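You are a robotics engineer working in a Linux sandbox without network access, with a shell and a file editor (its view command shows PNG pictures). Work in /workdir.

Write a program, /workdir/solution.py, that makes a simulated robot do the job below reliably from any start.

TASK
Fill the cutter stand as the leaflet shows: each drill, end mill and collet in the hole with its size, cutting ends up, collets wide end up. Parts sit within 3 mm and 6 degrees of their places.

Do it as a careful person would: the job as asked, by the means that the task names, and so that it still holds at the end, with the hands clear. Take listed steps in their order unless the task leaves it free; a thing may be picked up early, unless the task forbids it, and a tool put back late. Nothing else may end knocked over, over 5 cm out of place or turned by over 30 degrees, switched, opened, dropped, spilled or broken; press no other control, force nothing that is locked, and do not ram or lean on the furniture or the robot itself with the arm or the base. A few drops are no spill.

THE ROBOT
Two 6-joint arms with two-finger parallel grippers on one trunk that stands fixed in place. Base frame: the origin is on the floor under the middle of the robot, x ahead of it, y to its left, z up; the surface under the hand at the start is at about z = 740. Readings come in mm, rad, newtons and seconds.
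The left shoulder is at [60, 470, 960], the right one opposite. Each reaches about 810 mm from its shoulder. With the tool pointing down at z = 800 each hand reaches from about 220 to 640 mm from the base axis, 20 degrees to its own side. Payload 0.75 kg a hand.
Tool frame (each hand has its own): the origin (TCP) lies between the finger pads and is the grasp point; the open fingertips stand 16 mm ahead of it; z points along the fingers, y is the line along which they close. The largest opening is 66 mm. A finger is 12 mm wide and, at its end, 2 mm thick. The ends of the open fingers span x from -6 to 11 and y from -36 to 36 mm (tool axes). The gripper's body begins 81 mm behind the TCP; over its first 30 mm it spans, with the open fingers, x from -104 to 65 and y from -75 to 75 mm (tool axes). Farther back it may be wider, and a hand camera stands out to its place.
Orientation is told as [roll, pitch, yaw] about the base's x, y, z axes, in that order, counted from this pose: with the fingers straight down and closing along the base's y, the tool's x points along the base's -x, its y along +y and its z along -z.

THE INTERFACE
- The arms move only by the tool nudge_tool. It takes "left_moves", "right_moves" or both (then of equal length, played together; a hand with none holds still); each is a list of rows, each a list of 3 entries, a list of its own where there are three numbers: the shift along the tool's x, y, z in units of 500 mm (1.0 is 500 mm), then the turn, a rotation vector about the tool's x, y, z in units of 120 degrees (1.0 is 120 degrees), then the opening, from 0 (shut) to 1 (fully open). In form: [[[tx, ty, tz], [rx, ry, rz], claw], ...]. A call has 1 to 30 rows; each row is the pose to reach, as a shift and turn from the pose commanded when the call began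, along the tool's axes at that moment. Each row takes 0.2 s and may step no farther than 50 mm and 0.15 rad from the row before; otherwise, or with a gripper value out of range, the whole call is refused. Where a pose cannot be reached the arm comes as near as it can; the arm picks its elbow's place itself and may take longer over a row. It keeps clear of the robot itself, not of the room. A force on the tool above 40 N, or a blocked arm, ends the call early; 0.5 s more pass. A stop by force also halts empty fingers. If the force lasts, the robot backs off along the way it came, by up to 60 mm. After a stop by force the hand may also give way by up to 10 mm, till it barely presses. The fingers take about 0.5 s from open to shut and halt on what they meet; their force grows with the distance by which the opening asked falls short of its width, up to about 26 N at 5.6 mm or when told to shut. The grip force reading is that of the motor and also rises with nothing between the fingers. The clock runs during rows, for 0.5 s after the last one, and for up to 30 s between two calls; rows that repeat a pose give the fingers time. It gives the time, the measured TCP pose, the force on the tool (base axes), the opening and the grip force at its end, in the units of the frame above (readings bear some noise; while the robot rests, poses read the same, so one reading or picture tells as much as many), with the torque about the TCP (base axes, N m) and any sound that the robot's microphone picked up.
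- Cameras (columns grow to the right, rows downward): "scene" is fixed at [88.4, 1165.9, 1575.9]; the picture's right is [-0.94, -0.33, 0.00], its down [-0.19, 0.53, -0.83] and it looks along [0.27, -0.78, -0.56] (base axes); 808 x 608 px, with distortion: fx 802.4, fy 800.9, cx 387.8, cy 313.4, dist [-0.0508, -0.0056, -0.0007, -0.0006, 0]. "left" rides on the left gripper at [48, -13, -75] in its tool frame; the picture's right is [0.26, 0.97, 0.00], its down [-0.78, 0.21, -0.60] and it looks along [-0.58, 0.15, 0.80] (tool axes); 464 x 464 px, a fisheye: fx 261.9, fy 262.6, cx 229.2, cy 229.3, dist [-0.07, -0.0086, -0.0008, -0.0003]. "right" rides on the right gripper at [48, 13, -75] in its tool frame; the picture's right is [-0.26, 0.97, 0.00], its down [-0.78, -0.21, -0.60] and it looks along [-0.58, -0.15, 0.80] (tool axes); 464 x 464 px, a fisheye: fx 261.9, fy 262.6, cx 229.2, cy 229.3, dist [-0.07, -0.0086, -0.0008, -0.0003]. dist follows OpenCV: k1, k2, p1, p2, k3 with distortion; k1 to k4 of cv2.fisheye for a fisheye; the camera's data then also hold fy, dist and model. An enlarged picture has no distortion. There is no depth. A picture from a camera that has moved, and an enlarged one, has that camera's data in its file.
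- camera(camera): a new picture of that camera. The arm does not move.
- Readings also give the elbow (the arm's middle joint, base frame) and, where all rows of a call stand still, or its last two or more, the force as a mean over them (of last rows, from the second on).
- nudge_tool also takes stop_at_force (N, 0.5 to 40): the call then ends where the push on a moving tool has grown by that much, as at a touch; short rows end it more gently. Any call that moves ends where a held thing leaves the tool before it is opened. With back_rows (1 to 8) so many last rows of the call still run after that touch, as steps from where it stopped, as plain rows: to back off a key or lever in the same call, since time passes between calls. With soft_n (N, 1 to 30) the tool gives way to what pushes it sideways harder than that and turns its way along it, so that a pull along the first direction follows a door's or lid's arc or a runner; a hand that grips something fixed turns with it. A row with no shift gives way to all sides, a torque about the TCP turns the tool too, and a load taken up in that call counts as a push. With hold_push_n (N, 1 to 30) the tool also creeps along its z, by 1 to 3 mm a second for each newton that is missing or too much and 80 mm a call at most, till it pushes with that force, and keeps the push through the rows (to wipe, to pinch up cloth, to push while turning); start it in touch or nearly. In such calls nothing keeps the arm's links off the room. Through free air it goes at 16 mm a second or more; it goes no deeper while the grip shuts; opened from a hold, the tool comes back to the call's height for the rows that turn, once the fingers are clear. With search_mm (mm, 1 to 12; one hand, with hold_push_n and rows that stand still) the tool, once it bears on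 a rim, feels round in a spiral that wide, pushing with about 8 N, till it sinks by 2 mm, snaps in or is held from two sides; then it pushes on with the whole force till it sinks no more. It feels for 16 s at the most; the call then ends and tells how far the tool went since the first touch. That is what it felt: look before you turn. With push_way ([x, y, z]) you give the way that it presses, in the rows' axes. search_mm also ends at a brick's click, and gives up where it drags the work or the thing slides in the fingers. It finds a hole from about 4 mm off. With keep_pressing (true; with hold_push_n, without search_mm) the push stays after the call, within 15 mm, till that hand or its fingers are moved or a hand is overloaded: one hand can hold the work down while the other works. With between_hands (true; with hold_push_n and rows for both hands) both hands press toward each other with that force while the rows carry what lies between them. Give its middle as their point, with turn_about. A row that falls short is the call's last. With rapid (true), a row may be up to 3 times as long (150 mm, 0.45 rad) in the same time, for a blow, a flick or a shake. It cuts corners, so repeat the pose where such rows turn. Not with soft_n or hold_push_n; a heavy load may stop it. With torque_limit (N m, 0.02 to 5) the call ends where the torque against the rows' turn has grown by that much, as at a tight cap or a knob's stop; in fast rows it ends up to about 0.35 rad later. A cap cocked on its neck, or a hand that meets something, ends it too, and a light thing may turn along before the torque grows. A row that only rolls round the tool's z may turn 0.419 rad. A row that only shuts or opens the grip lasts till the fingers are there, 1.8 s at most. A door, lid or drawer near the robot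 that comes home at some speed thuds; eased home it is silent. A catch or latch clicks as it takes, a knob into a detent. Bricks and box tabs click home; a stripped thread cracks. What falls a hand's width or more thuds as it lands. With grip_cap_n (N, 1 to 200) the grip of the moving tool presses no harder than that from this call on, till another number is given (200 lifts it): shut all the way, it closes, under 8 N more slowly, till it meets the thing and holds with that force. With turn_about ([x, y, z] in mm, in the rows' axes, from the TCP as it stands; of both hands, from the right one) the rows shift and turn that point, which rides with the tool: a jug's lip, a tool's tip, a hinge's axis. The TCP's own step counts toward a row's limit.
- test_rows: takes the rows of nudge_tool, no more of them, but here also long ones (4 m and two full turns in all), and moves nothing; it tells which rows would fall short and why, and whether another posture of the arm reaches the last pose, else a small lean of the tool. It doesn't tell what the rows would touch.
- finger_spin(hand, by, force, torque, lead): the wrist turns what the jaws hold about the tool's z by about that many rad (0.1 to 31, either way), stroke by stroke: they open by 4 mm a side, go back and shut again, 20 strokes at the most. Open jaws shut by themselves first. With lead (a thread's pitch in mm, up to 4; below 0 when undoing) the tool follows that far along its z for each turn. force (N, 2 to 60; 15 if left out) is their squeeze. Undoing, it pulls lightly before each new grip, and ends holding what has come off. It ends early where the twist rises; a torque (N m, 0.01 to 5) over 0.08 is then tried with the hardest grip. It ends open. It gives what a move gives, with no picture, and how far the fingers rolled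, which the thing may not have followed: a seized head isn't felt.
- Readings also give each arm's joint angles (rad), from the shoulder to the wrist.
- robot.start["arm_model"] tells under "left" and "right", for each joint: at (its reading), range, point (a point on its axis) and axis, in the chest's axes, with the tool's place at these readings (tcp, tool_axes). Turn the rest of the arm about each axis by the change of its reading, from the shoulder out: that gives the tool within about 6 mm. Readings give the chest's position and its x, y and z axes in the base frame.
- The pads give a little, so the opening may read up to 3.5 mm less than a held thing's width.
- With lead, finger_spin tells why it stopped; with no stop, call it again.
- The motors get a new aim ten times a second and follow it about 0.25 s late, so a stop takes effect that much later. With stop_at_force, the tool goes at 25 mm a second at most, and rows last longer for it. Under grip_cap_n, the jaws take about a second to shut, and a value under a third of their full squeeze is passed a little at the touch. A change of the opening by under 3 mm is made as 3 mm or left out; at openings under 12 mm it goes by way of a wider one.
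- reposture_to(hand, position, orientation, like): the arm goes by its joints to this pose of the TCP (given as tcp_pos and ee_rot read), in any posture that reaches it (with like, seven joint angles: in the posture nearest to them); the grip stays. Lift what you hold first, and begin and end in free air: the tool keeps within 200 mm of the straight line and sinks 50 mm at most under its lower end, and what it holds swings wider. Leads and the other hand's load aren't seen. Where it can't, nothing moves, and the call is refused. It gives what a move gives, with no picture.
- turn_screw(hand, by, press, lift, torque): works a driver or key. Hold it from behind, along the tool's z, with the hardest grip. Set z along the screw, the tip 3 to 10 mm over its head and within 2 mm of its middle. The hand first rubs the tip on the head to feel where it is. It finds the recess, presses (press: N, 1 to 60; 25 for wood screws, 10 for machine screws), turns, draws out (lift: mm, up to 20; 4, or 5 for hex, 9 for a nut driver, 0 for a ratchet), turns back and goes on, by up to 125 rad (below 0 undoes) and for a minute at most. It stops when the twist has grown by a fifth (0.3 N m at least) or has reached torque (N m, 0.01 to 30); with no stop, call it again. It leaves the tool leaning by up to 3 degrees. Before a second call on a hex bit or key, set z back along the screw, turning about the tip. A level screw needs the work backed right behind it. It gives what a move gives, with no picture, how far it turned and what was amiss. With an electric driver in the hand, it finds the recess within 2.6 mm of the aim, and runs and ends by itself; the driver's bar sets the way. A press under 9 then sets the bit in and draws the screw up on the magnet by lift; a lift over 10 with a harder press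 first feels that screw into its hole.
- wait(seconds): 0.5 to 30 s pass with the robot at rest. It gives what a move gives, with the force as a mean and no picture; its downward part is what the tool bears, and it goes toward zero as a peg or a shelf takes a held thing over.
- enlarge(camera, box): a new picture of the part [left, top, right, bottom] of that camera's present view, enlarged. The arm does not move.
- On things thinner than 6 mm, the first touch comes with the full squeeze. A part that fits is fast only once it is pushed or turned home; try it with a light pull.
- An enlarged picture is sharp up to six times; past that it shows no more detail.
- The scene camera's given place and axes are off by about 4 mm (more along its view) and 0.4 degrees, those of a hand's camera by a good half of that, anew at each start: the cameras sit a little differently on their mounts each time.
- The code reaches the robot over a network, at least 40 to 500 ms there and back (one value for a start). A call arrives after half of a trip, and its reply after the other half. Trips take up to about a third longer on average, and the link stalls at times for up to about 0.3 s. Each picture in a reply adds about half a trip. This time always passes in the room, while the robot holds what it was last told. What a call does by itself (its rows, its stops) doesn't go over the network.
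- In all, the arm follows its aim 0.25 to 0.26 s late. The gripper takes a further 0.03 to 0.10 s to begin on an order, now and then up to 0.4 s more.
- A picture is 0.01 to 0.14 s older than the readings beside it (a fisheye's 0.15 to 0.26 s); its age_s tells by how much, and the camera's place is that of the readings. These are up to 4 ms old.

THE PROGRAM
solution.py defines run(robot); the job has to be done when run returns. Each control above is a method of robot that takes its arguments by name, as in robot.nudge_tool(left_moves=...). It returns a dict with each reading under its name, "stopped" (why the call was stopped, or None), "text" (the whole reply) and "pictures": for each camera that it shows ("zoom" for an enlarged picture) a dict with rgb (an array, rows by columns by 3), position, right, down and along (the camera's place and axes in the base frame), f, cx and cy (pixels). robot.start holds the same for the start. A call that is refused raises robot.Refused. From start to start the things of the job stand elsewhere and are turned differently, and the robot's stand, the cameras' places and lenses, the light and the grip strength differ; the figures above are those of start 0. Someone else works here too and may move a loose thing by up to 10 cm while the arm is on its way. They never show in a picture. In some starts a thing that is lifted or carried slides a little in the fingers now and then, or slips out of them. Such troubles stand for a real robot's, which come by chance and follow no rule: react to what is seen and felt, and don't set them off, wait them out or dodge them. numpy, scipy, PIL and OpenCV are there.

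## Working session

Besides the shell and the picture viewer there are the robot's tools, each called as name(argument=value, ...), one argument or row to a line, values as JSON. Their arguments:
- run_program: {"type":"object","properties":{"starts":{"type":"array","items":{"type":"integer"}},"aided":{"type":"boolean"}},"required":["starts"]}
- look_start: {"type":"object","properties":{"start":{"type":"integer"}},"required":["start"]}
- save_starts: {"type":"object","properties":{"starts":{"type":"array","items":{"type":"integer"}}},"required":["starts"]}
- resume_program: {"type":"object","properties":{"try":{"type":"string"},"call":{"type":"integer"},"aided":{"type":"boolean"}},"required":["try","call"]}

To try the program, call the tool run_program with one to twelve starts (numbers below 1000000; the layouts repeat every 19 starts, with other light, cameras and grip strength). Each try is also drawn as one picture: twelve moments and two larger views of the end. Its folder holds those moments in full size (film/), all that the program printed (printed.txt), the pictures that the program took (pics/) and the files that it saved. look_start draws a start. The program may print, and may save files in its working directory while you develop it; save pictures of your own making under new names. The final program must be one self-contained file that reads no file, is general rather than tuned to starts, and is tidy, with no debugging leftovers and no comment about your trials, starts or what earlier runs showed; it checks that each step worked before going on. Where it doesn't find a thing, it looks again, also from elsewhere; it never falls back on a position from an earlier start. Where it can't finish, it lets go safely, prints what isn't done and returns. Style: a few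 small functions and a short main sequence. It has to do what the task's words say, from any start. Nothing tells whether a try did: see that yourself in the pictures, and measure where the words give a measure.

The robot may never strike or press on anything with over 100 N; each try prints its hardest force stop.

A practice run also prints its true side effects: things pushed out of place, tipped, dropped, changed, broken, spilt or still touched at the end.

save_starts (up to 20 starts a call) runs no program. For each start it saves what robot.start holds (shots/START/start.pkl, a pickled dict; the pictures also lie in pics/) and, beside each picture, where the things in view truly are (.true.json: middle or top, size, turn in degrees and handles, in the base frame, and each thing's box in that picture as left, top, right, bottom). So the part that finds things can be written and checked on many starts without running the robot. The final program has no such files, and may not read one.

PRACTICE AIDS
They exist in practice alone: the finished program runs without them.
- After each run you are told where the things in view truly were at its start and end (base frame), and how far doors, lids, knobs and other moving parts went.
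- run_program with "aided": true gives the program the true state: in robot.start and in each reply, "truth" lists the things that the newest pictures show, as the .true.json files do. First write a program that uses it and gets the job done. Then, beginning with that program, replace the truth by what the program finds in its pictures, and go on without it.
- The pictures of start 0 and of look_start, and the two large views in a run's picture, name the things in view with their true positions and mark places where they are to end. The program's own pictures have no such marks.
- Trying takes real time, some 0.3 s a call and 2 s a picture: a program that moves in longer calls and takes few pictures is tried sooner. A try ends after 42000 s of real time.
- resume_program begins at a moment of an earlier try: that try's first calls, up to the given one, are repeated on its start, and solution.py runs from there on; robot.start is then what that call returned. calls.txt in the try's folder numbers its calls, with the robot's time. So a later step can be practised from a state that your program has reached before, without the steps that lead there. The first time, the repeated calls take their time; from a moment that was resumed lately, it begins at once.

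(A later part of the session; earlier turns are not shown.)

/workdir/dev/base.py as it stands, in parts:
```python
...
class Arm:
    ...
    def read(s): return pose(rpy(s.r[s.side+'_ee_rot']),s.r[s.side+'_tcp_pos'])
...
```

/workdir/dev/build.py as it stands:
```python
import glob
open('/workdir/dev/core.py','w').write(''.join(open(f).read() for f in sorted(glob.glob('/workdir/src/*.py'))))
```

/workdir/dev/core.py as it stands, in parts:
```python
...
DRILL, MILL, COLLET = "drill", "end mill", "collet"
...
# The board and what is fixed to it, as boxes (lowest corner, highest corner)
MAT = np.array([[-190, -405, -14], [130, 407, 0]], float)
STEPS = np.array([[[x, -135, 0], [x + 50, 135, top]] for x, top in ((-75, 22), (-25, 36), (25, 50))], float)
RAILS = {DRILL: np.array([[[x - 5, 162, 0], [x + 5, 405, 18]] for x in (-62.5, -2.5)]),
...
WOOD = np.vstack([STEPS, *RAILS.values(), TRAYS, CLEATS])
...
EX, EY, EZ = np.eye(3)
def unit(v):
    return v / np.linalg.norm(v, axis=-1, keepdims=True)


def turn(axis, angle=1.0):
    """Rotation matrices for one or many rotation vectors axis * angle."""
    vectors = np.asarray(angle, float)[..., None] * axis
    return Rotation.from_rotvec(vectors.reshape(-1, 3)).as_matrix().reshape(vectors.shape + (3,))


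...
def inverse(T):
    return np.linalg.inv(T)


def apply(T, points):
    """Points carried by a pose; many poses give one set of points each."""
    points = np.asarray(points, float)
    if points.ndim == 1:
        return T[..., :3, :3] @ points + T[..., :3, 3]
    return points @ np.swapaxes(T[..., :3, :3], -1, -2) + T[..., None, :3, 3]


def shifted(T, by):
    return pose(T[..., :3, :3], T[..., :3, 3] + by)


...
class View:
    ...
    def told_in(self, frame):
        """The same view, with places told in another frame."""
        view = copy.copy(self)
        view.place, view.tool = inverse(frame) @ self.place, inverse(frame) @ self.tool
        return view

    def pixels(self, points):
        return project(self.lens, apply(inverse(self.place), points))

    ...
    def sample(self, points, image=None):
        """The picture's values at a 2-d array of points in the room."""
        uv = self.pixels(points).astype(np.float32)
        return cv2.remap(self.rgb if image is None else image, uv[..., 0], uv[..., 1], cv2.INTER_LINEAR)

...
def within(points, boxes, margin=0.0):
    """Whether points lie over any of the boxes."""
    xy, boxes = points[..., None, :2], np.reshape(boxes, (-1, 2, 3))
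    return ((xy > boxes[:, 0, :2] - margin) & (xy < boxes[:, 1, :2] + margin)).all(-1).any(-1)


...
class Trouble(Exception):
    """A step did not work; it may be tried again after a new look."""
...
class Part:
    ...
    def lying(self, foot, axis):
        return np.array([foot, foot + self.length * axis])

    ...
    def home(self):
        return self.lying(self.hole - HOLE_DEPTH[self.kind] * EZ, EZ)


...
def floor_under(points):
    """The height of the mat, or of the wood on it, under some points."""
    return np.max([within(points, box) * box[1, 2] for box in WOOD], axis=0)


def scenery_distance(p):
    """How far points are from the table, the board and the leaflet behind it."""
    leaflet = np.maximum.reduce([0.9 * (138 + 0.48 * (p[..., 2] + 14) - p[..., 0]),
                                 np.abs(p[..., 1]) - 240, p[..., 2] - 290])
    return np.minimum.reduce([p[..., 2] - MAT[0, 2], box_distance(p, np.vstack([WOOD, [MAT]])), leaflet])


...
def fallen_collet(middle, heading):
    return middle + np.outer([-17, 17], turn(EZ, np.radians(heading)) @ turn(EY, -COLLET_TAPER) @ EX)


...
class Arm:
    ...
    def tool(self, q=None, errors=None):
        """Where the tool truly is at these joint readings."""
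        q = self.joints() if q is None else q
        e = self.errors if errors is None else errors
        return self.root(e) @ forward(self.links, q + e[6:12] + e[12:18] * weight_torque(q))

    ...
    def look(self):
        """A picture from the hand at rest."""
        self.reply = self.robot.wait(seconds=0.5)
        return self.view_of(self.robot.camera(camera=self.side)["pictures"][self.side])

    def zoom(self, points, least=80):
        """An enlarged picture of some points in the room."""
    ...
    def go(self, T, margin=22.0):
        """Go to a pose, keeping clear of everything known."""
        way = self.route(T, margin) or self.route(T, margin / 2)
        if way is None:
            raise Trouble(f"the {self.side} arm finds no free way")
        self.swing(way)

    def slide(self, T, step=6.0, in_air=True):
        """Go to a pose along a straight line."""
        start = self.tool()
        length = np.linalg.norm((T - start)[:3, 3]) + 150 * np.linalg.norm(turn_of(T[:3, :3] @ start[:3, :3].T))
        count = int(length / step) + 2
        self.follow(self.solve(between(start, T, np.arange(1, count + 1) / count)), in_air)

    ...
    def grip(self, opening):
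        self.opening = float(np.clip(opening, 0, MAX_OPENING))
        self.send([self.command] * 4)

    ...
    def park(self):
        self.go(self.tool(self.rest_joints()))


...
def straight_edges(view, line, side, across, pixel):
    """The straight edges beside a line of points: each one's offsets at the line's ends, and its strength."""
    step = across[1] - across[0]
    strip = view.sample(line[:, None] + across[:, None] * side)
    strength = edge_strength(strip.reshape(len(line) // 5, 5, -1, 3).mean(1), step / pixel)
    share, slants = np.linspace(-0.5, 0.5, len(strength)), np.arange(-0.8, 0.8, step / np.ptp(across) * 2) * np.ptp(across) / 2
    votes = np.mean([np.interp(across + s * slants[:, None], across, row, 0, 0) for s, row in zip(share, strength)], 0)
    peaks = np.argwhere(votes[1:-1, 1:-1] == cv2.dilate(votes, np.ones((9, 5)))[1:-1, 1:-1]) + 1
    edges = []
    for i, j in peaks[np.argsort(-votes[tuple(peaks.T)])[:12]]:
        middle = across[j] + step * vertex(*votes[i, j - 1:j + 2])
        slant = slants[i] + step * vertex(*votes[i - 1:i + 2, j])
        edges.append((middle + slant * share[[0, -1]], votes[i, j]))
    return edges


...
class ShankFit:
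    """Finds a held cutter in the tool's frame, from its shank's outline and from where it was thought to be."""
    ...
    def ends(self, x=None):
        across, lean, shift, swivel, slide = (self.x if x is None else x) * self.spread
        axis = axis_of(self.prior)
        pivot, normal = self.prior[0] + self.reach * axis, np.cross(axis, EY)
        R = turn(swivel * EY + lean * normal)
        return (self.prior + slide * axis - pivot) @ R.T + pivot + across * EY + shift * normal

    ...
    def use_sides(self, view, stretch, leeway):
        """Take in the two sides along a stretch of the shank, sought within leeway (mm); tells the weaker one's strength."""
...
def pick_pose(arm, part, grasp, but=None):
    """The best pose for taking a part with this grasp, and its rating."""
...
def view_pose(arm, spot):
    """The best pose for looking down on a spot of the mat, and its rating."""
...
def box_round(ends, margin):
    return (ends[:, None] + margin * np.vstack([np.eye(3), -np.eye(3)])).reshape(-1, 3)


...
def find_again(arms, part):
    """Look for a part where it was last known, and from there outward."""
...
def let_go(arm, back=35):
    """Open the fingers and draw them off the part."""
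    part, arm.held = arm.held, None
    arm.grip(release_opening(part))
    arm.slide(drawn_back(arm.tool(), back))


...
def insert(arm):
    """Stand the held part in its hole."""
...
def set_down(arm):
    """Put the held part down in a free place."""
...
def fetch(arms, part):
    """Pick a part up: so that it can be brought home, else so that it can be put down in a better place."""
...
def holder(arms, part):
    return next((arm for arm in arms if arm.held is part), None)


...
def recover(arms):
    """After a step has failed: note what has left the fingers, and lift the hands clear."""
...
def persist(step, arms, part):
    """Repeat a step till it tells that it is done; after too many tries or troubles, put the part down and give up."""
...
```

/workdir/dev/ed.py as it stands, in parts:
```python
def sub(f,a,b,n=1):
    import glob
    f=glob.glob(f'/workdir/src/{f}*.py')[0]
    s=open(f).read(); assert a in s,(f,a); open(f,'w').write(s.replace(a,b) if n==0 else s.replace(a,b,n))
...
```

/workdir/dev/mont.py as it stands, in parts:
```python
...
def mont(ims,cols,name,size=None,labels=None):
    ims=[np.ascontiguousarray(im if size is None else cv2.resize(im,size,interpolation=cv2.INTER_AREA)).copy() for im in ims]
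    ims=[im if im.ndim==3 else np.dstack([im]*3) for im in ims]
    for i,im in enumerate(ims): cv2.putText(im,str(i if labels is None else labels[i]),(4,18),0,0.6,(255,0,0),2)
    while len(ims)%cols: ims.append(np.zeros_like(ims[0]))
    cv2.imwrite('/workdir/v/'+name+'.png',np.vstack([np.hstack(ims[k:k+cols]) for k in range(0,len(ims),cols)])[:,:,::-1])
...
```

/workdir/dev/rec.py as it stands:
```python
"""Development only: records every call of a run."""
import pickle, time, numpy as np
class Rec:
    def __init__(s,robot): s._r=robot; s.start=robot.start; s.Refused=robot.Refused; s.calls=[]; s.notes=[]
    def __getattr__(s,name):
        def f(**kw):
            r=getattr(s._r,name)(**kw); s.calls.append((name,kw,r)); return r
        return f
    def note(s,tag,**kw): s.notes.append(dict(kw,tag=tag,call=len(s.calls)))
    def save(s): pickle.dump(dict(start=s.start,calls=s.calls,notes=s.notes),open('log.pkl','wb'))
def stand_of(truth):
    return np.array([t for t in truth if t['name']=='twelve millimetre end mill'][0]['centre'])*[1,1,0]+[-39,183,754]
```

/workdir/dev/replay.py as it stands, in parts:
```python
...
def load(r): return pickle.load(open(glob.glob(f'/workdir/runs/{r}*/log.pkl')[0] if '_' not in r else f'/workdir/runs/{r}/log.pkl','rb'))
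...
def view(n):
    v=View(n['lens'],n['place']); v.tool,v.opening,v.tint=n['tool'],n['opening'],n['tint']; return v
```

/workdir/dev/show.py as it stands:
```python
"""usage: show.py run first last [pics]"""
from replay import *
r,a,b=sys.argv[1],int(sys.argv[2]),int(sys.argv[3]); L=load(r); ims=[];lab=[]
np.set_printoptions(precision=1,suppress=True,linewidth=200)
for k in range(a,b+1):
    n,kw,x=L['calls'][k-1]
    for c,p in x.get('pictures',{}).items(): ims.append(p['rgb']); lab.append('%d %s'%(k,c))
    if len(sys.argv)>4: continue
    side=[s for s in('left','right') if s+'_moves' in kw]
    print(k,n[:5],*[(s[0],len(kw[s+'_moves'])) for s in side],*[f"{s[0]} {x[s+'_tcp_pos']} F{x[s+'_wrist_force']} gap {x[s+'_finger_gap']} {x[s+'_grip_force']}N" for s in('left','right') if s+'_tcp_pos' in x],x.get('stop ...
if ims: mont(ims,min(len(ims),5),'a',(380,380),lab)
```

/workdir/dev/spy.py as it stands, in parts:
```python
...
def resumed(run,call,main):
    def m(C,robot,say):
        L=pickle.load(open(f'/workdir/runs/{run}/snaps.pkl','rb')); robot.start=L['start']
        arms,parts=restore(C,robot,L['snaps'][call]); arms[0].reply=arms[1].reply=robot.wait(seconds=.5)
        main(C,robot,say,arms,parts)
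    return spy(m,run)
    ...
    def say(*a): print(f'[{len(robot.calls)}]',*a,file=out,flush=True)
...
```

run_program(
  starts=[140,139,136],
  aided=true,
)

```text
start 140: the program ran to its end; ended at 1510 s after 678 calls; force stops 0; side effects: none; picture: runs/034_start140/film.png
truly, at the start (base frame, mm): six millimetre collet middle [420.0, -353.0, 771.0], turned -171.0 degrees; eight millimetre collet middle [445.0, -245.0, 771.0], turned -90.0 degrees; ten millimetre collet middle [474.0, -192.0, 771.0], turned -127.0 degrees; twelve millimetre collet middle [445.0, -310.0, 771.0], turned -90.0 degrees; fourteen millimetre collet middle [384.0, -89.0, 771.0], turned -21.0 degrees; sixteen millimetre collet middle [371.0, -356.0, 771.0], turned -165.0 degrees; six millimetre end mill middle [548.0, -193.0, 770.0], turned -90.0 degrees; eight millimetre end mill middle [548.0, -353.0, 772.0], turned -90.0 degrees; ten millimetre end mill middle [548.0, -273.0, 773.0], turned -90.0 degrees; twelve millimetre end mill middle [548.0, -153.0, 774.0], turned -90.0 degrees; fourteen millimetre end mill middle [548.0, -313.0, 776.0], turned -90.0 degrees; sixteen millimetre end mill middle [548.0, -233.0, 777.0], turned -90.0 degrees; six millimetre jobber drill middle [464.0, 383.0, 770.0], turned -90.0 degrees; seven millimetre jobber drill middle [469.0, 243.0, 771.0], turned -90.0 degrees; eight millimetre jobber drill middle [472.0, 313.0, 772.0], turned -90.0 degrees; nine millimetre jobber drill middle [474.0, 418.0, 772.0], turned -90.0 degrees
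truly, at the end (base frame, mm): six millimetre collet middle [467.0, 135.0, 779.0], turned -145.0 degrees; eight millimetre collet middle [467.0, 93.0, 779.0], turned -68.0 degrees; ten millimetre collet middle [467.0, 51.0, 779.0], turned -114.0 degrees; twelve millimetre collet middle [467.0, 9.0, 779.0], turned -50.0 degrees; fourteen millimetre collet middle [467.0, -33.0, 779.0], turned -11.0 degrees; sixteen millimetre collet middle [467.0, -75.0, 779.0], turned -125.0 degrees; six millimetre end mill middle [517.0, 135.0, 798.0], turned 166.0 degrees; eight millimetre end mill middle [517.0, 93.0, 801.0], turned 3.0 degrees; ten millimetre end mill middle [517.0, 51.0, 806.0], turned -13.0 degrees; twelve millimetre end mill middle [517.0, 9.0, 811.0], turned -24.0 degrees; fourteen millimetre end mill middle [517.0, -33.0, 813.0], turned -16.0 degrees; sixteen millimetre end mill middle [517.0, -75.0, 816.0], turned -25.0 degrees; six millimetre jobber drill middle [567.0, 141.0, 820.0], turned -90.0 degrees; seven millimetre jobber drill middle [567.0, 104.0, 828.0], turned -96.0 degrees; eight millimetre jobber drill middle [567.0, 67.0, 832.0], turned -98.0 degrees; nine millimetre jobber drill middle [567.0, 30.0, 836.0], turned -103.0 degrees
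All parts stand in their holes.

start 139: the program ran to its end; ended at 1728 s after 694 calls; force stops 0; side effects: none; picture: runs/034_start139/film.png
truly, at the start (base frame, mm): six millimetre collet middle [280.0, -210.0, 771.0], turned -90.0 degrees; eight millimetre collet middle [369.0, -257.0, 771.0], turned -70.0 degrees; ten millimetre collet middle [290.0, 34.0, 771.0], turned -158.0 degrees; twelve millimetre collet middle [267.0, -15.0, 771.0], turned -88.0 degrees; fourteen millimetre collet middle [293.0, 89.0, 771.0], turned 134.0 degrees; sixteen millimetre collet middle [316.0, -260.0, 771.0], turned 59.0 degrees; six millimetre end mill middle [448.0, -93.0, 770.0], turned -90.0 degrees; eight millimetre end mill middle [448.0, -253.0, 772.0], turned -90.0 degrees; ten millimetre end mill middle [448.0, -173.0, 773.0], turned -90.0 degrees; twelve millimetre end mill middle [448.0, -53.0, 774.0], turned -90.0 degrees; fourteen millimetre end mill middle [448.0, -213.0, 776.0], turned -90.0 degrees; sixteen millimetre end mill middle [448.0, -133.0, 777.0], turned -90.0 degrees; six millimetre jobber drill middle [364.0, 483.0, 770.0], turned -90.0 degrees; seven millimetre jobber drill middle [369.0, 343.0, 771.0], turned -90.0 degrees; eight millimetre jobber drill middle [372.0, 413.0, 772.0], turned -90.0 degrees; nine millimetre jobber drill middle [374.0, 518.0, 772.0], turned -90.0 degrees
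truly, at the end (base frame, mm): six millimetre collet middle [367.0, 235.0, 779.0], turned 0.0 degrees; eight millimetre collet middle [367.0, 193.0, 779.0], turned 141.0 degrees; ten millimetre collet middle [367.0, 151.0, 779.0], turned -32.0 degrees; twelve millimetre collet middle [367.0, 109.0, 779.0], turned 42.0 degrees; fourteen millimetre collet middle [367.0, 67.0, 779.0], turned 133.0 degrees; sixteen millimetre collet middle [367.0, 25.0, 779.0], turned 80.0 degrees; six millimetre end mill middle [417.0, 235.0, 798.0], turned -53.0 degrees; eight millimetre end mill middle [417.0, 193.0, 801.0], turned 179.0 degrees; ten millimetre end mill middle [417.0, 151.0, 806.0], turned -36.0 degrees; twelve millimetre end mill middle [417.0, 109.0, 811.0], turned 137.0 degrees; fourteen millimetre end mill middle [417.0, 67.0, 813.0], turned -95.0 degrees; sixteen millimetre end mill middle [417.0, 25.0, 816.0], turned -90.0 degrees; six millimetre jobber drill middle [467.0, 241.0, 820.0], turned -90.0 degrees; seven millimetre jobber drill middle [467.0, 204.0, 828.0], turned -93.0 degrees; eight millimetre jobber drill middle [467.0, 167.0, 832.0], turned -99.0 degrees; nine millimetre jobber drill middle [467.0, 130.0, 836.0], turned -90.0 degrees
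Trouble: the 10 mm collet is not where it was
All parts stand in their holes.

start 136: the program ran to its end; ended at 634 s after 275 calls; force stops 0; side effects: none; picture: runs/034_start136/film.png
truly, at the start (base frame, mm): six millimetre collet middle [330.0, -310.0, 771.0], turned -90.0 degrees; eight millimetre collet middle [568.0, -355.0, 771.0], turned -28.0 degrees; ten millimetre collet middle [346.0, -42.0, 771.0], turned 65.0 degrees; twelve millimetre collet middle [594.0, -276.0, 771.0], turned 62.0 degrees; fourteen millimetre collet middle [359.0, -205.0, 771.0], turned 134.0 degrees; sixteen millimetre collet middle [399.0, -352.0, 771.0], turned -59.0 degrees; six millimetre end mill middle [498.0, -193.0, 770.0], turned -90.0 degrees; eight millimetre end mill middle [498.0, -353.0, 772.0], turned -90.0 degrees; ten millimetre end mill middle [498.0, -273.0, 773.0], turned -90.0 degrees; twelve millimetre end mill middle [498.0, -153.0, 774.0], turned -90.0 degrees; fourteen millimetre end mill middle [498.0, -313.0, 776.0], turned -90.0 degrees; sixteen millimetre end mill middle [498.0, -233.0, 777.0], turned -90.0 degrees; six millimetre jobber drill middle [414.0, 383.0, 770.0], turned -90.0 degrees; seven millimetre jobber drill middle [419.0, 243.0, 771.0], turned -90.0 degrees; eight millimetre jobber drill middle [422.0, 313.0, 772.0], turned -90.0 degrees; nine millimetre jobber drill middle [424.0, 418.0, 772.0], turned -90.0 degrees
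truly, at the end (base frame, mm): six millimetre collet middle [330.0, -310.0, 771.0], turned -90.0 degrees; eight millimetre collet middle [568.0, -355.0, 771.0], turned -28.0 degrees; ten millimetre collet middle [346.0, -42.0, 771.0], turned 65.0 degrees; twelve millimetre collet middle [594.0, -276.0, 771.0], turned 62.0 degrees; fourteen millimetre collet middle [359.0, -205.0, 771.0], turned 134.0 degrees; sixteen millimetre collet middle [399.0, -352.0, 771.0], turned -59.0 degrees; six millimetre end mill middle [498.0, -193.0, 770.0], turned -90.0 degrees; eight millimetre end mill middle [498.0, -353.0, 772.0], turned -90.0 degrees; ten millimetre end mill middle [498.0, -273.0, 773.0], turned -90.0 degrees; twelve millimetre end mill middle [498.0, -153.0, 774.0], turned -90.0 degrees; fourteen millimetre end mill middle [498.0, -313.0, 776.0], turned -90.0 degrees; sixteen millimetre end mill middle [498.0, -233.0, 777.0], turned -90.0 degrees; six millimetre jobber drill middle [517.0, 141.0, 820.0], turned -86.0 degrees; seven millimetre jobber drill middle [517.0, 104.0, 828.0], turned -95.0 degrees; eight millimetre jobber drill middle [517.0, 67.0, 832.0], turned -101.0 degrees; nine millimetre jobber drill middle [517.0, 30.0, 836.0], turned -98.0 degrees
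Trouble: the left arm stopped: stopped in row 11 (left hand): the held thing left the tool; the commanded pose is now the measured one
CRASH ^^^^^^^^^^^^^^^^^
  File "/workdir/dev/spy.py", line 49, in g
    r=f(*a,**k)
  File "/workdir/dev/core.py", line 978, in use_sides
    misses = errors(offsets(x), pairs)
  File "/workdir/dev/core.py", line 968, in errors
    return (expected - seen) @ weights / pixel - [0, 0, self.slimming, 0]
            ~~~~~~~~~^~~~~~
ValueError: operands could not be broadcast together with shapes (4,) (0,)
```

```bash
cd /workdir && tail -42 runs/034_start136/out.txt | cut -c1-190 | grep -v "^ *\^\|spy.py\|r=f(" ; cd dev && python3 show.py 034_start136 258 275 | cut -c1-220
```

```text
    try: (main or (lambda C,r,say: C.run(r)))(C,robot,say)
         ~~~~~~~~~~~~~~~~~~~~~~~~~~~~~~~~~~~~^^^^^^^^^^^^^
  File "solution.py", line 9, in main
    C.run(robot)
    ~~~~~^^^^^^^
  File "/workdir/dev/core.py", line 1747, in run
    fill_stand(robot, arms, parts)
    ~~~~~~~~~~^^^^^^^^^^^^^^^^^^^^
  File "/workdir/dev/core.py", line 1739, in fill_stand
    persist(step_home, arms, part)
    ~~~~~~~^^^^^^^^^^^^^^^^^^^^^^^
  File "/workdir/dev/core.py", line 1705, in persist
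    if step(arms, part):
       ~~~~^^^^^^^^^^^^
  File "/workdir/dev/core.py", line 1664, in step_home
    insert(arm)
    ~~~~~~^^^^^
  File "/workdir/dev/core.py", line 1583, in insert
    check_seat(arm, part)
    ~~~~~~~~~~^^^^^^^^^^^
  File "/workdir/dev/core.py", line 1435, in check_seat
    part.seated = shows_seated(arm, part)
                  ~~~~~~~~~~~~^^^^^^^^^^^
  File "/workdir/dev/core.py", line 1430, in shows_seated
    return fit.use_sides(view.told_in(view.tool), (2, 40), 2.5) > 0.64
           ~~~~~~~~~~~~~^^^^^^^^^^^^^^^^^^^^^^^^^^^^^^^^^^^^^^^
  File "/workdir/dev/core.py", line 978, in use_sides
    misses = errors(offsets(x), pairs)
  File "/workdir/dev/core.py", line 968, in errors
    return (expected - seen) @ weights / pixel - [0, 0, self.slimming, 0]
            ~~~~~~~~~^~~~~~
ValueError: operands could not be broadcast together with shapes (4,) (0,) 

[275] real time 936
258 nudge ('l', 10) l [424.7, 279.0, 791.6] F[-2.0, 1.6, -0.5] gap 23.6 0.2N r [330.0, -469.0, 1050.5] F[-0.5, 0.6, 0.2] gap 66.0 0.1N  
259 nudge ('l', 9) l [423.8, 279.0, 778.7] F[1.9, -1.8, -1.4] gap 23.6 0.0N r [330.0, -469.0, 1050.5] F[-0.6, 0.6, 0.5] gap 66.0 0.0N  
260 nudge ('l', 4) l [423.7, 279.6, 778.9] F[1.1, -0.6, -0.3] gap 10.0 28.5N r [330.0, -469.0, 1050.5] F[-0.2, -0.7, 0.6] gap 66.0 0.1N  
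261 nudge ('l', 12) l [424.0, 277.8, 818.3] F[6.0, -2.2, -2.7] gap 10.0 28.4N r [330.0, -469.0, 1050.5] F[-0.3, -0.3, -0.8] gap 66.0 0.1N  
262 nudge ('l', 30) l [487.9, -20.7, 979.0] F[-8.2, 11.6, -0.7] gap 10.0 27.9N r [329.9, -469.0, 1050.5] F[0.1, -0.1, -0.6] gap 66.0 0.2N  
263 nudge ('l', 8) l [509.9, -41.4, 876.6] F[-1.6, 0.4, -1.8] gap 10.0 28.4N r [329.9, -469.0, 1050.5] F[-0.5, 0.2, 0.6] gap 66.0 0.0N  
264 wait l [510.0, -41.5, 876.8] F[-0.5, 2.2, -1.3] gap 10.0 27.3N r [329.9, -469.0, 1050.5] F[0.0, 0.6, -0.8] gap 66.0 0.1N  
265 camer  
266 enlar  
267 nudge ('l', 8) l [511.8, -41.0, 873.1] F[0.0, -0.2, -0.9] gap 10.0 28.0N r [330.0, -469.0, 1050.5] F[-0.2, -0.2, -0.6] gap 66.0 0.2N  
268 nudge ('l', 10) l [511.5, -41.7, 861.0] F[3.3, -5.1, -1.9] gap 10.0 28.1N r [329.9, -469.0, 1050.5] F[-0.2, 0.2, 0.7] gap 66.0 0.1N  
269 nudge ('l', 8) l [511.1, -41.1, 857.2] F[-0.1, 0.9, -2.1] gap 10.0 27.9N r [329.9, -469.0, 1050.5] F[-0.2, -0.2, 0.0] gap 66.0 0.0N  
270 enlar  
271 nudge ('l', 13) l [511.0, -40.6, 839.7] F[1.9, -1.9, -1.5] gap 10.0 28.5N r [330.0, -469.0, 1050.5] F[-1.1, 0.5, -0.9] gap 66.0 0.0N  
272 nudge ('l', 4) l [510.9, -40.5, 839.6] F[0.3, -2.3, -0.5] gap 21.9 0.0N r [330.0, -469.0, 1050.5] F[-0.3, -0.1, 0.5] gap 66.0 0.0N  
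273 nudge ('l', 11) l [486.6, -30.8, 861.8] F[-0.3, 0.0, -1.8] gap 21.9 0.1N r [329.9, -469.0, 1050.5] F[0.3, 0.3, 0.9] gap 66.0 0.1N  
274 wait l [486.7, -30.9, 862.0] F[0.4, -0.1, -0.7] gap 21.9 0.0N r [329.9, -469.0, 1050.5] F[0.0, 0.4, -0.6] gap 66.0 0.0N  
275 camer  
```

View /workdir/v/a.png

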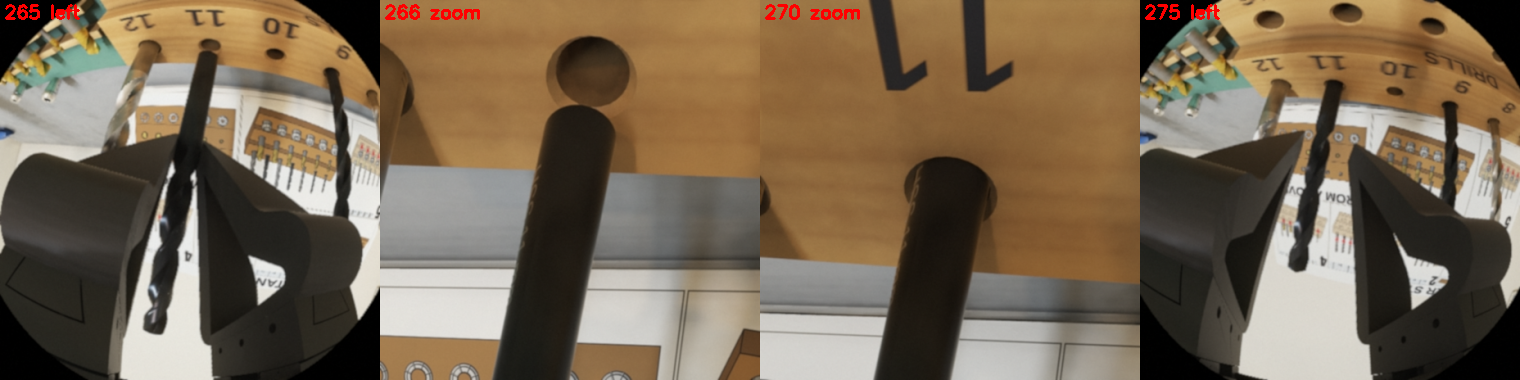

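```bash
cd /workdir/dev && cat > t71.py <<'E'
from replay import *
L=load('034_start136'); n=[n for n in L['notes'] if n['tag']=='view'][-1]; v=view(n)
part=Part(DRILL,11); home=part.home()
fit = ShankFit(part, apply(inverse(v.tool), [part.hole, home[1]]), [0.8, 0.015, 0.8, 0.015, 0.1])
f=core.straight_edges
ims=[]
def g(view,line,side,across,pixel):
    r=f(view,line,side,across,pixel); print(across[[0,-1]],pixel,r)
    ims.append(view.sample(line[:,None]+across[:,None]*side).astype(np.uint8)); return r
core.straight_edges=g
try: fit.use_sides(v.told_in(v.tool),(2,40),2.5)
except Exception as e: print(e)
im=v.rgb.astype(np.uint8).copy(); im=cv2.resize(im,None,fx=3,fy=3)
for s in(-1,1):
    P=v.pixels(np.linspace(part.hole,part.hole+40*EZ,5)+s*5.5*unit(np.cross(EZ,v.place[:3,3]-part.hole)))
    for p in P: cv2.circle(im,tuple(int(x*3+1) for x in p),2,(255,0,0),-1)
mont([im[150:750,400:1000]]+[cv2.resize(i,(600,600)) for i in ims],3,'a')
E
python3 t71.py; grep -h "seated .* drill" ../runs/03[24]_*/out.txt | grep -o "\[[0-9.]*\]" | grep "\." | tr -d '[]' | sort -n | head -12 | tr '\n' ' '
```

```text
[-8.   -3.07] 0.4740369155343558 []
[3.   7.93] 0.4740369155343558 [(array([5.17, 4.67]), np.float64(0.9054936184755666))]
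operands could not be broadcast together with shapes (4,) (0,) 
0.66 0.71 0.74 0.74 0.75 0.76 0.76 0.76 0.76 0.77 0.77 0.77 
```

View /workdir/v/a.png

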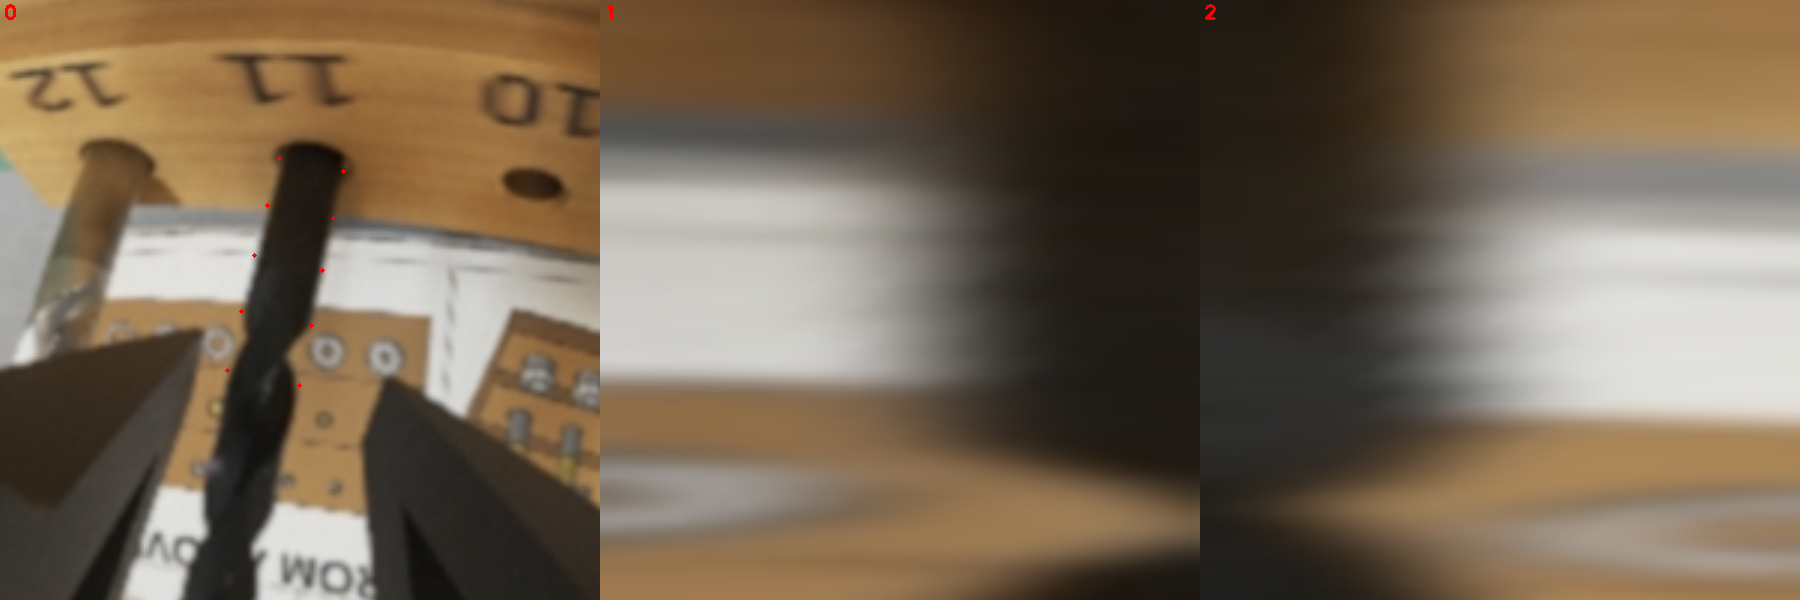

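```bash
cd /workdir && python3 - <<'E'
import json,glob,os,cv2,sys,numpy as np
sys.path.insert(0,'dev'); from mont import mont
ims=[];lab=[]
for r,p in(('033_start136',[477,-428,752]),('033_start139',[373,-299,757])):
    c=[]
    for f in sorted(glob.glob(f'runs/{r}/pics/*_right.json'),key=lambda f:int(os.path.basename(f).split('_')[0])):
        j=json.load(open(f)); d=np.array(p)-j['position']; n=int(os.path.basename(f).split('_')[0])
        if n>700 and d@j['along']/np.linalg.norm(d)>.8 and np.linalg.norm(d)<380: c.append(f)
    print(len(c))
    for f in c[:3]: ims.append(cv2.imread(f[:-4]+'png')[:,:,::-1]); lab.append(os.path.basename(f))
mont(ims,3,'a',(520,520),lab)
E
grep -h -A3 "left the tool" runs/03[24]_*/out.txt | grep -c .; python3 - <<'E'
import sys; sys.path.insert(0,'/workdir/dev')
from replay import *
for r in sorted(glob.glob('/workdir/runs/029_*')+glob.glob('/workdir/runs/03[24]_*')):
    L=load(r.split('/')[-1]); V=[n for n in L['notes'] if n['tag']=='view']
    for k,(n,kw,x) in enumerate(L['calls']):
        if x.get('stopped') and 'left the tool' in x['stopped']:
            s='left' if 'left_moves' in kw else 'right'
            v=[n for n in V if n['call']<=k][-1]
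            print(r[-12:],k+1,v['ctx'],len(kw[s+'_moves']),x['stopped'][:18],[c[2].get(s+'_finger_gap') for c in L['calls'][k-1:k+3]],x[s+'_tcp_pos'][2]-L['calls'][k-1][2].get(s+'_tcp_pos',[0,0,0])[2])
E
```

```text
35
13
35
029_start104 229 ('check_place', ('drill', 12)) 12 stopped in row 11  [11.1, 0.0, 0.0, 0.0] 40.0
/029_start46 257 ('check_place', ('drill', 11)) 30 stopped in row 9 ( [10.0, 0.0, 0.0, 0.0] 29.09999999999991
/029_start60 124 ('check_place', ('drill', 9)) 12 stopped in row 7 ( [7.9, 0.0, 0.0, 0.0] 24.899999999999977
/029_start60 383 ('check_place', ('end mill', 12)) 12 stopped in row 7 ( [11.2, 0.0, 0.0, 0.0] 27.199999999999932
/029_start60 663 ('check_place', ('collet', 12)) 12 stopped in row 10  [24.4, 0.0, 0.0, 0.0] 37.80000000000007
/029_start70 586 ('check_place', ('collet', 10)) 13 stopped in row 12  [24.6, 0.0, 0.0, 0.0] 41.19999999999993
032_start109 518 ('check_place', ('collet', 6)) 30 stopped in row 7 ( [24.4, 0.0, 0.0, 0.0] 47.39999999999998
032_start113 539 ('check_place', ('collet', 6)) 12 stopped in row 11  [24.3, 0.0, 0.0, 0.0] 40.5
032_start121 268 ('check_place', ('drill', 10)) 30 stopped in row 9 ( [8.9, 0.0, 0.0, 0.0] 49.59999999999991
032_start121 283 ('check_place', ('drill', 10)) 12 stopped in row 9 ( [8.9, 0.0, 0.0, 0.0] 34.799999999999955
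032_start126 528 ('check_place', ('collet', 6)) 12 stopped in row 8 ( [24.7, 0.0, 0.0, 0.0] 33.700000000000045
034_start136 245 ('check_place', ('drill', 11)) 12 stopped in row 11  [10.0, 0.0, 0.0, 0.0] 42.09999999999991
```

View /workdir/v/a.png

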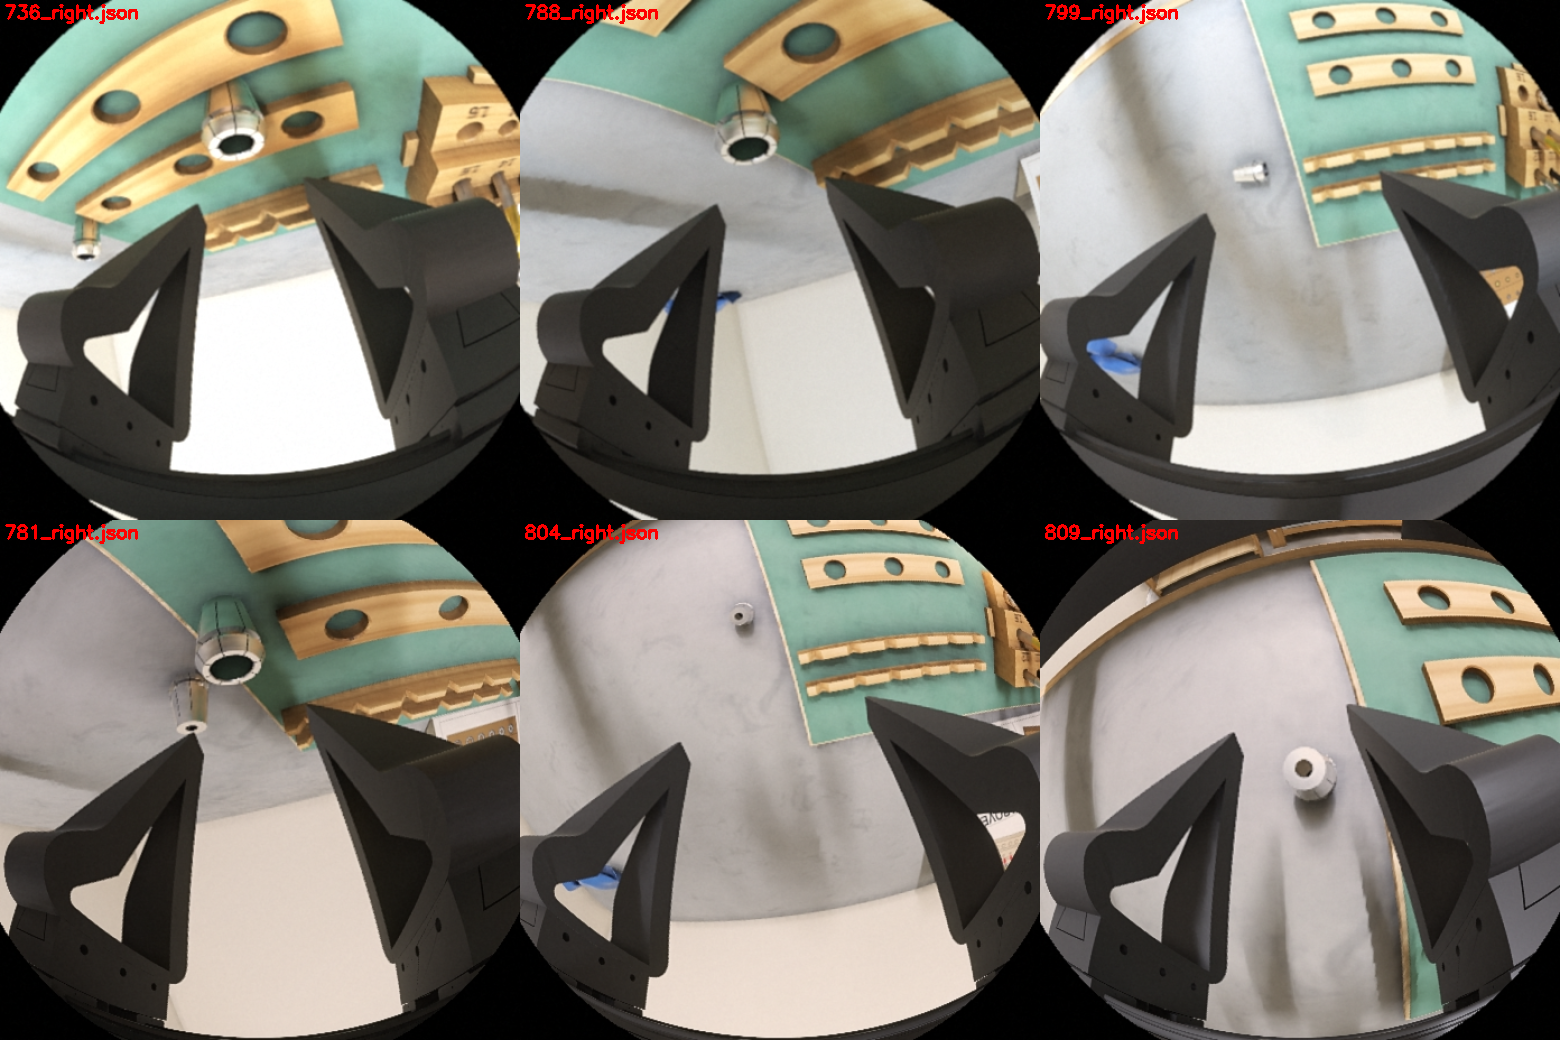

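```bash
cd /workdir && cat dev/ed.py && cat > dev/e_.py <<'E'
from ed import *
sub('45','''    peaks = np.argwhere(votes[1:-1, 1:-1] == cv2.dilate(votes, np.ones((9, 5)))[1:-1, 1:-1]) + 1
''','''    peaks = np.argwhere(votes[1:-1, 1:-1] == cv2.dilate(votes[1:-1, 1:-1], np.ones((9, 5)))) + 1
''')
sub('10','''MAT = np.array([[-190, -405, -14], [130, 407, 0]], float)
''','''TABLE = -14.0
MAT = np.array([[-190, -405, TABLE], [130, 407, 0]])
''')
sub('35','''    """The height of the mat, or of the wood on it, under some points."""
    return np.max([within(points, box) * box[1, 2] for box in WOOD], axis=0)
''','''    """The height of the table, the mat or the wood on it under some points."""
    return np.max([np.where(within(points, box), box[1, 2], TABLE) for box in (MAT, *WOOD)], axis=0)
''')
sub('35','p[..., 2] - MAT[0, 2]','p[..., 2] - TABLE')
sub('35','(p[..., 2] + 14)','(p[..., 2] - TABLE)')
E
cd dev && python3 e_.py && cd .. && python3 dev/build.py && cat > dev/e6.py <<'E'
"""Practice harness: puts parts on the table beside the mat and takes pictures of them."""
import numpy as np
from spy import true_of
def lay(C,arms,p,xy,heading,up,say,head=False):
    C.persist(lambda arms,p: (C.fetch(arms,p) if p.ends is not None else C.find_again(arms,p)) or C.holder(arms,p),arms,p)
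    arm=C.holder(arms,p); d=C.turn(C.EZ,np.radians(heading))@C.EX
    if p.kind==C.COLLET and heading==0: ends=p.lying(np.array([*xy,-14.+up]),C.EZ)
    elif p.kind==C.COLLET: ends=C.fallen_collet([*xy,-2+up],heading)
    else: ends=p.lying(np.array([*xy,-14+p.radius+up])-d*p.length/2,d)
    T,s=C.pick_pose(arm,C.Part(p.kind,p.size,ends),arm.grasp,p)
    arm.go(C.shifted(T,30*C.EZ)); arm.slide(T); p.ends=ends; C.let_go(arm); arm.slide(C.shifted(arm.tool(),40*C.EZ)); say('LAID',p,ends.ravel(),round(s,2))
def gather(jobs,spots):
  def main(C,robot,say,arms,parts):
    P={(p.kind,p.size):p for p in parts}
    for name,*a in jobs:
        try: lay(C,arms,P[name],*a,say)
        except C.Trouble as t: say('no',t); C.recover(arms); [C.set_down(x) for x in arms if x.held]
    for spot in spots:
        spot=np.array(spot,float); arm=max(arms,key=lambda a:C.view_pose(a,spot)[1]); arm.other.park(); arm.grip(66); arm.go(C.view_pose(arm,spot)[0],margin=30); arm.look(); say('SPOT',spot)
        for name,xy,*a in jobs:
            if np.linalg.norm(spot-xy)<130: arm.zoom(C.box_round(P[name].ends,25))
    for a in arms: a.park()
  return main
E
python3 - <<'E'
import pickle
for r in('034_start139','034_start140'): print(sorted(pickle.load(open(f'/workdir/runs/{r}/snaps.pkl','rb'))['snaps'])[:12])
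E
cat > solution.py <<'E'
import sys; sys.path.insert(0,'/workdir/dev')
from spy import resumed
import e6,importlib; importlib.reload(e6)
D,M,K='drill','end mill','collet'
jobs=[((D,9),(-100,450),10,3),((D,8),(30,500),-20,3),((D,7),(60,410),50,16),((D,6),(-120,520),30,3),
      ((M,16),(60,-450),-20,3),((M,6),(-120,-450),0,3),((K,6),(-40,-450),-40,3),((K,16),(-60,-510),0,3),((K,12),(40,-520),-70,3)]
run=resumed('034_start140',CALL,e6.gather(jobs,[(-110,300),(50,300),(-110,480),(50,480),(50,-320),(-110,-320),(50,-480),(-110,-480)]))
E
```

```text
def sub(f,a,b,n=1):
    import glob
    f=glob.glob(f'/workdir/src/{f}*.py')[0]
    s=open(f).read(); assert a in s,(f,a); open(f,'w').write(s.replace(a,b) if n==0 else s.replace(a,b,n))
def tail(f,marker,new):
    import glob
    f=glob.glob(f'/workdir/src/{f}*.py')[0]
    s=open(f).read(); open(f,'w').write(s[:s.index(marker)]+new)
def span(f,a,b,new):
    import glob
    f=glob.glob(f'/workdir/src/{f}*.py')[0]
    s=open(f).read(); i=s.index(a); j=s.index(b,i); open(f,'w').write(s[:i]+new+s[j:])
[127, 136, 150, 160, 175, 185, 200, 210, 226, 236, 259, 268]
[121, 130, 146, 156, 171, 181, 195, 204, 219, 229, 244, 253]
```

```bash
cd /workdir && sed -i 's/CALL/121/' solution.py && tail -1 solution.py
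```

```text
run=resumed('034_start140',121,e6.gather(jobs,[(-110,300),(50,300),(-110,480),(50,480),(50,-320),(-110,-320),(50,-480),(-110,-480)]))
```

resume_program(
  try="034_start140",
  call=121,
  aided=true,
)

```text
start 140: the program ran to its end; ended at 309 s after 29 calls; force stops 0; side effects: none; picture: runs/035_start140/film.png
truly, at the start (base frame, mm): six millimetre collet middle [420.0, -353.0, 771.0], turned -171.0 degrees; eight millimetre collet middle [445.0, -245.0, 771.0], turned -90.0 degrees; ten millimetre collet middle [474.0, -192.0, 771.0], turned -127.0 degrees; twelve millimetre collet middle [445.0, -310.0, 771.0], turned -90.0 degrees; fourteen millimetre collet middle [384.0, -89.0, 771.0], turned -21.0 degrees; sixteen millimetre collet middle [371.0, -356.0, 771.0], turned -165.0 degrees; six millimetre end mill middle [548.0, -193.0, 770.0], turned -90.0 degrees; eight millimetre end mill middle [548.0, -353.0, 772.0], turned -90.0 degrees; ten millimetre end mill middle [548.0, -273.0, 773.0], turned -90.0 degrees; twelve millimetre end mill middle [548.0, -153.0, 774.0], turned -90.0 degrees; fourteen millimetre end mill middle [548.0, -313.0, 776.0], turned -90.0 degrees; sixteen millimetre end mill middle [548.0, -233.0, 777.0], turned -90.0 degrees; six millimetre jobber drill middle [464.0, 383.0, 770.0], turned -90.0 degrees; seven millimetre jobber drill middle [469.0, 243.0, 771.0], turned -90.0 degrees; eight millimetre jobber drill middle [472.0, 313.0, 772.0], turned -90.0 degrees; nine millimetre jobber drill middle [474.0, 418.0, 772.0], turned -90.0 degrees
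truly, at the end (base frame, mm): six millimetre collet middle [420.0, -353.0, 771.0], turned -171.0 degrees; eight millimetre collet middle [445.0, -245.0, 771.0], turned -90.0 degrees; ten millimetre collet middle [474.0, -192.0, 771.0], turned -127.0 degrees; twelve millimetre collet middle [445.0, -310.0, 771.0], turned -90.0 degrees; fourteen millimetre collet middle [384.0, -89.0, 771.0], turned -21.0 degrees; sixteen millimetre collet middle [371.0, -356.0, 771.0], turned -165.0 degrees; six millimetre end mill middle [548.0, -193.0, 770.0], turned -90.0 degrees; eight millimetre end mill middle [548.0, -353.0, 772.0], turned -90.0 degrees; ten millimetre end mill middle [548.0, -273.0, 773.0], turned -90.0 degrees; twelve millimetre end mill middle [548.0, -153.0, 774.0], turned -90.0 degrees; fourteen millimetre end mill middle [548.0, -313.0, 776.0], turned -90.0 degrees; sixteen millimetre end mill middle [548.0, -233.0, 777.0], turned -90.0 degrees; six millimetre jobber drill middle [464.0, 383.0, 770.0], turned -90.0 degrees; seven millimetre jobber drill middle [469.0, 243.0, 771.0], turned -90.0 degrees; eight millimetre jobber drill middle [541.0, 533.0, 744.0], turned -110.0 degrees; nine millimetre jobber drill middle [408.0, 482.0, 745.0], turned -80.0 degrees
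CRASH ^^^^^^^^^^^
  File "/workdir/dev/core.py", line 873, in slide
    self.follow(self.solve(between(start, T, np.arange(1, count + 1) / count)), in_air)
    ~~~~~~~~~~~^^^^^^^^^^^^^^^^^^^^^^^^^^^^^^^^^^^^^^^^^^^^^^^^^^^^^^^^^^^^^^^^^^^^^^^^
  File "/workdir/dev/core.py", line 815, in follow
    raise Trouble(f"the {self.side} arm cannot take that way")
core.Trouble: the left arm cannot take that way
```

```bash
cd /workdir && grep -v "^ \|Trace" runs/035_start140/out.txt | cut -c1-150 | tail -20; python3 - <<'E'
s=open('dev/e6.py').read()
a=s.index("    arm=C.holder(arms,p); d="); b=s.index("    arm.go(C.shifted(T,30")
s=s[:a]+'''    arm=C.holder(arms,p)
    for h,dx in [(heading+k,dx) for dx in (0,-40,-80,40) for k in (0,20,-20,40,-40,60,-60,90,-90,130,-130)]:
        d=C.turn(C.EZ,np.radians(h))@C.EX; x,y=xy[0]+dx,xy[1]
        if p.kind==C.COLLET and heading==0: ends=p.lying(np.array([x,y,-14.+up]),C.EZ)
        elif p.kind==C.COLLET: ends=C.fallen_collet([x,y,-2+up],h)
        else: ends=p.lying(np.array([x,y,-14+p.radius+up])-d*p.length/2,d)
        T,s=C.pick_pose(arm,C.Part(p.kind,p.size,ends),arm.grasp,p)
        if s>.1: break
    else: raise C.Trouble('no way to lay it')
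'''+s[b:]
open('dev/e6.py','w').write(s)
E
```

```text
[1] take l 9 mm drill [-98.2 388.5  18.2  26.8 388.5  18.2] 70/28/5
[6]   pre [0.86, 0.87] err [-0.7  0.5 -0.1] dtilt 0
[9]   gap l 7.8
[15] LAID 9 mm drill [-161.6  439.1   -6.5  -38.4  460.9   -6.5] -1.32
[15] take l 8 mm drill [-96.8 283.6  17.5  20.2 284.1  17.5] 56/28/5
[20]   pre [0.71, 0.81] err [0.1 0.1 0.6] dtilt 0
[23]   gap l 6.8
[27] no the left arm cannot take that way
core.Trouble: the left arm cannot take that way

During handling of the above exception, another exception occurred:

core.Trouble: the left arm cannot take that way

[29] real time 83
```

resume_program(
  try="034_start140",
  call=121,
  aided=true,
)

```text
start 140: the program ran to its end; ended at 674 s after 208 calls; force stops 0; side effects: none; picture: runs/036_start140/film.png
truly, at the start (base frame, mm): six millimetre collet middle [420.0, -353.0, 771.0], turned -171.0 degrees; eight millimetre collet middle [445.0, -245.0, 771.0], turned -90.0 degrees; ten millimetre collet middle [474.0, -192.0, 771.0], turned -127.0 degrees; twelve millimetre collet middle [445.0, -310.0, 771.0], turned -90.0 degrees; fourteen millimetre collet middle [384.0, -89.0, 771.0], turned -21.0 degrees; sixteen millimetre collet middle [371.0, -356.0, 771.0], turned -165.0 degrees; six millimetre end mill middle [548.0, -193.0, 770.0], turned -90.0 degrees; eight millimetre end mill middle [548.0, -353.0, 772.0], turned -90.0 degrees; ten millimetre end mill middle [548.0, -273.0, 773.0], turned -90.0 degrees; twelve millimetre end mill middle [548.0, -153.0, 774.0], turned -90.0 degrees; fourteen millimetre end mill middle [548.0, -313.0, 776.0], turned -90.0 degrees; sixteen millimetre end mill middle [548.0, -233.0, 777.0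], turned -90.0 degrees; six millimetre jobber drill middle [464.0, 383.0, 770.0], turned -90.0 degrees; seven millimetre jobber drill middle [469.0, 243.0, 771.0], turned -90.0 degrees; eight millimetre jobber drill middle [472.0, 313.0, 772.0], turned -90.0 degrees; nine millimetre jobber drill middle [474.0, 418.0, 772.0], turned -90.0 degrees
truly, at the end (base frame, mm): six millimetre collet middle [359.0, 14.0, 771.0], turned -151.0 degrees; eight millimetre collet middle [445.0, -245.0, 771.0], turned -90.0 degrees; ten millimetre collet middle [474.0, -192.0, 771.0], turned -127.0 degrees; twelve millimetre collet middle [552.0, -488.0, 752.0], turned -155.0 degrees; fourteen millimetre collet middle [384.0, -89.0, 771.0], turned -21.0 degrees; sixteen millimetre collet middle [448.0, -480.0, 757.0], turned -89.0 degrees; six millimetre end mill middle [549.0, -193.0, 770.0], turned -90.0 degrees; eight millimetre end mill middle [548.0, -353.0, 772.0], turned -90.0 degrees; ten millimetre end mill middle [548.0, -273.0, 773.0], turned -90.0 degrees; twelve millimetre end mill middle [548.0, -153.0, 774.0], turned -90.0 degrees; fourteen millimetre end mill middle [548.0, -313.0, 776.0], turned -90.0 degrees; sixteen millimetre end mill middle [568.0, -419.0, 748.0], turned -110.0 degrees; six millimetre jobber drill middle [464.0, 383.0, 770.0], turned -90.0 degrees; seven millimetre jobber drill middle [471.0, 243.0, 771.0], turned -90.0 degrees; eight millimetre jobber drill middle [474.0, 313.0, 772.0], turned -90.0 degrees; nine millimetre jobber drill middle [474.0, 418.0, 772.0], turned -90.0 degrees
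Trouble: the fingers shut to 0.0 mm on the 6 mm end mill
```

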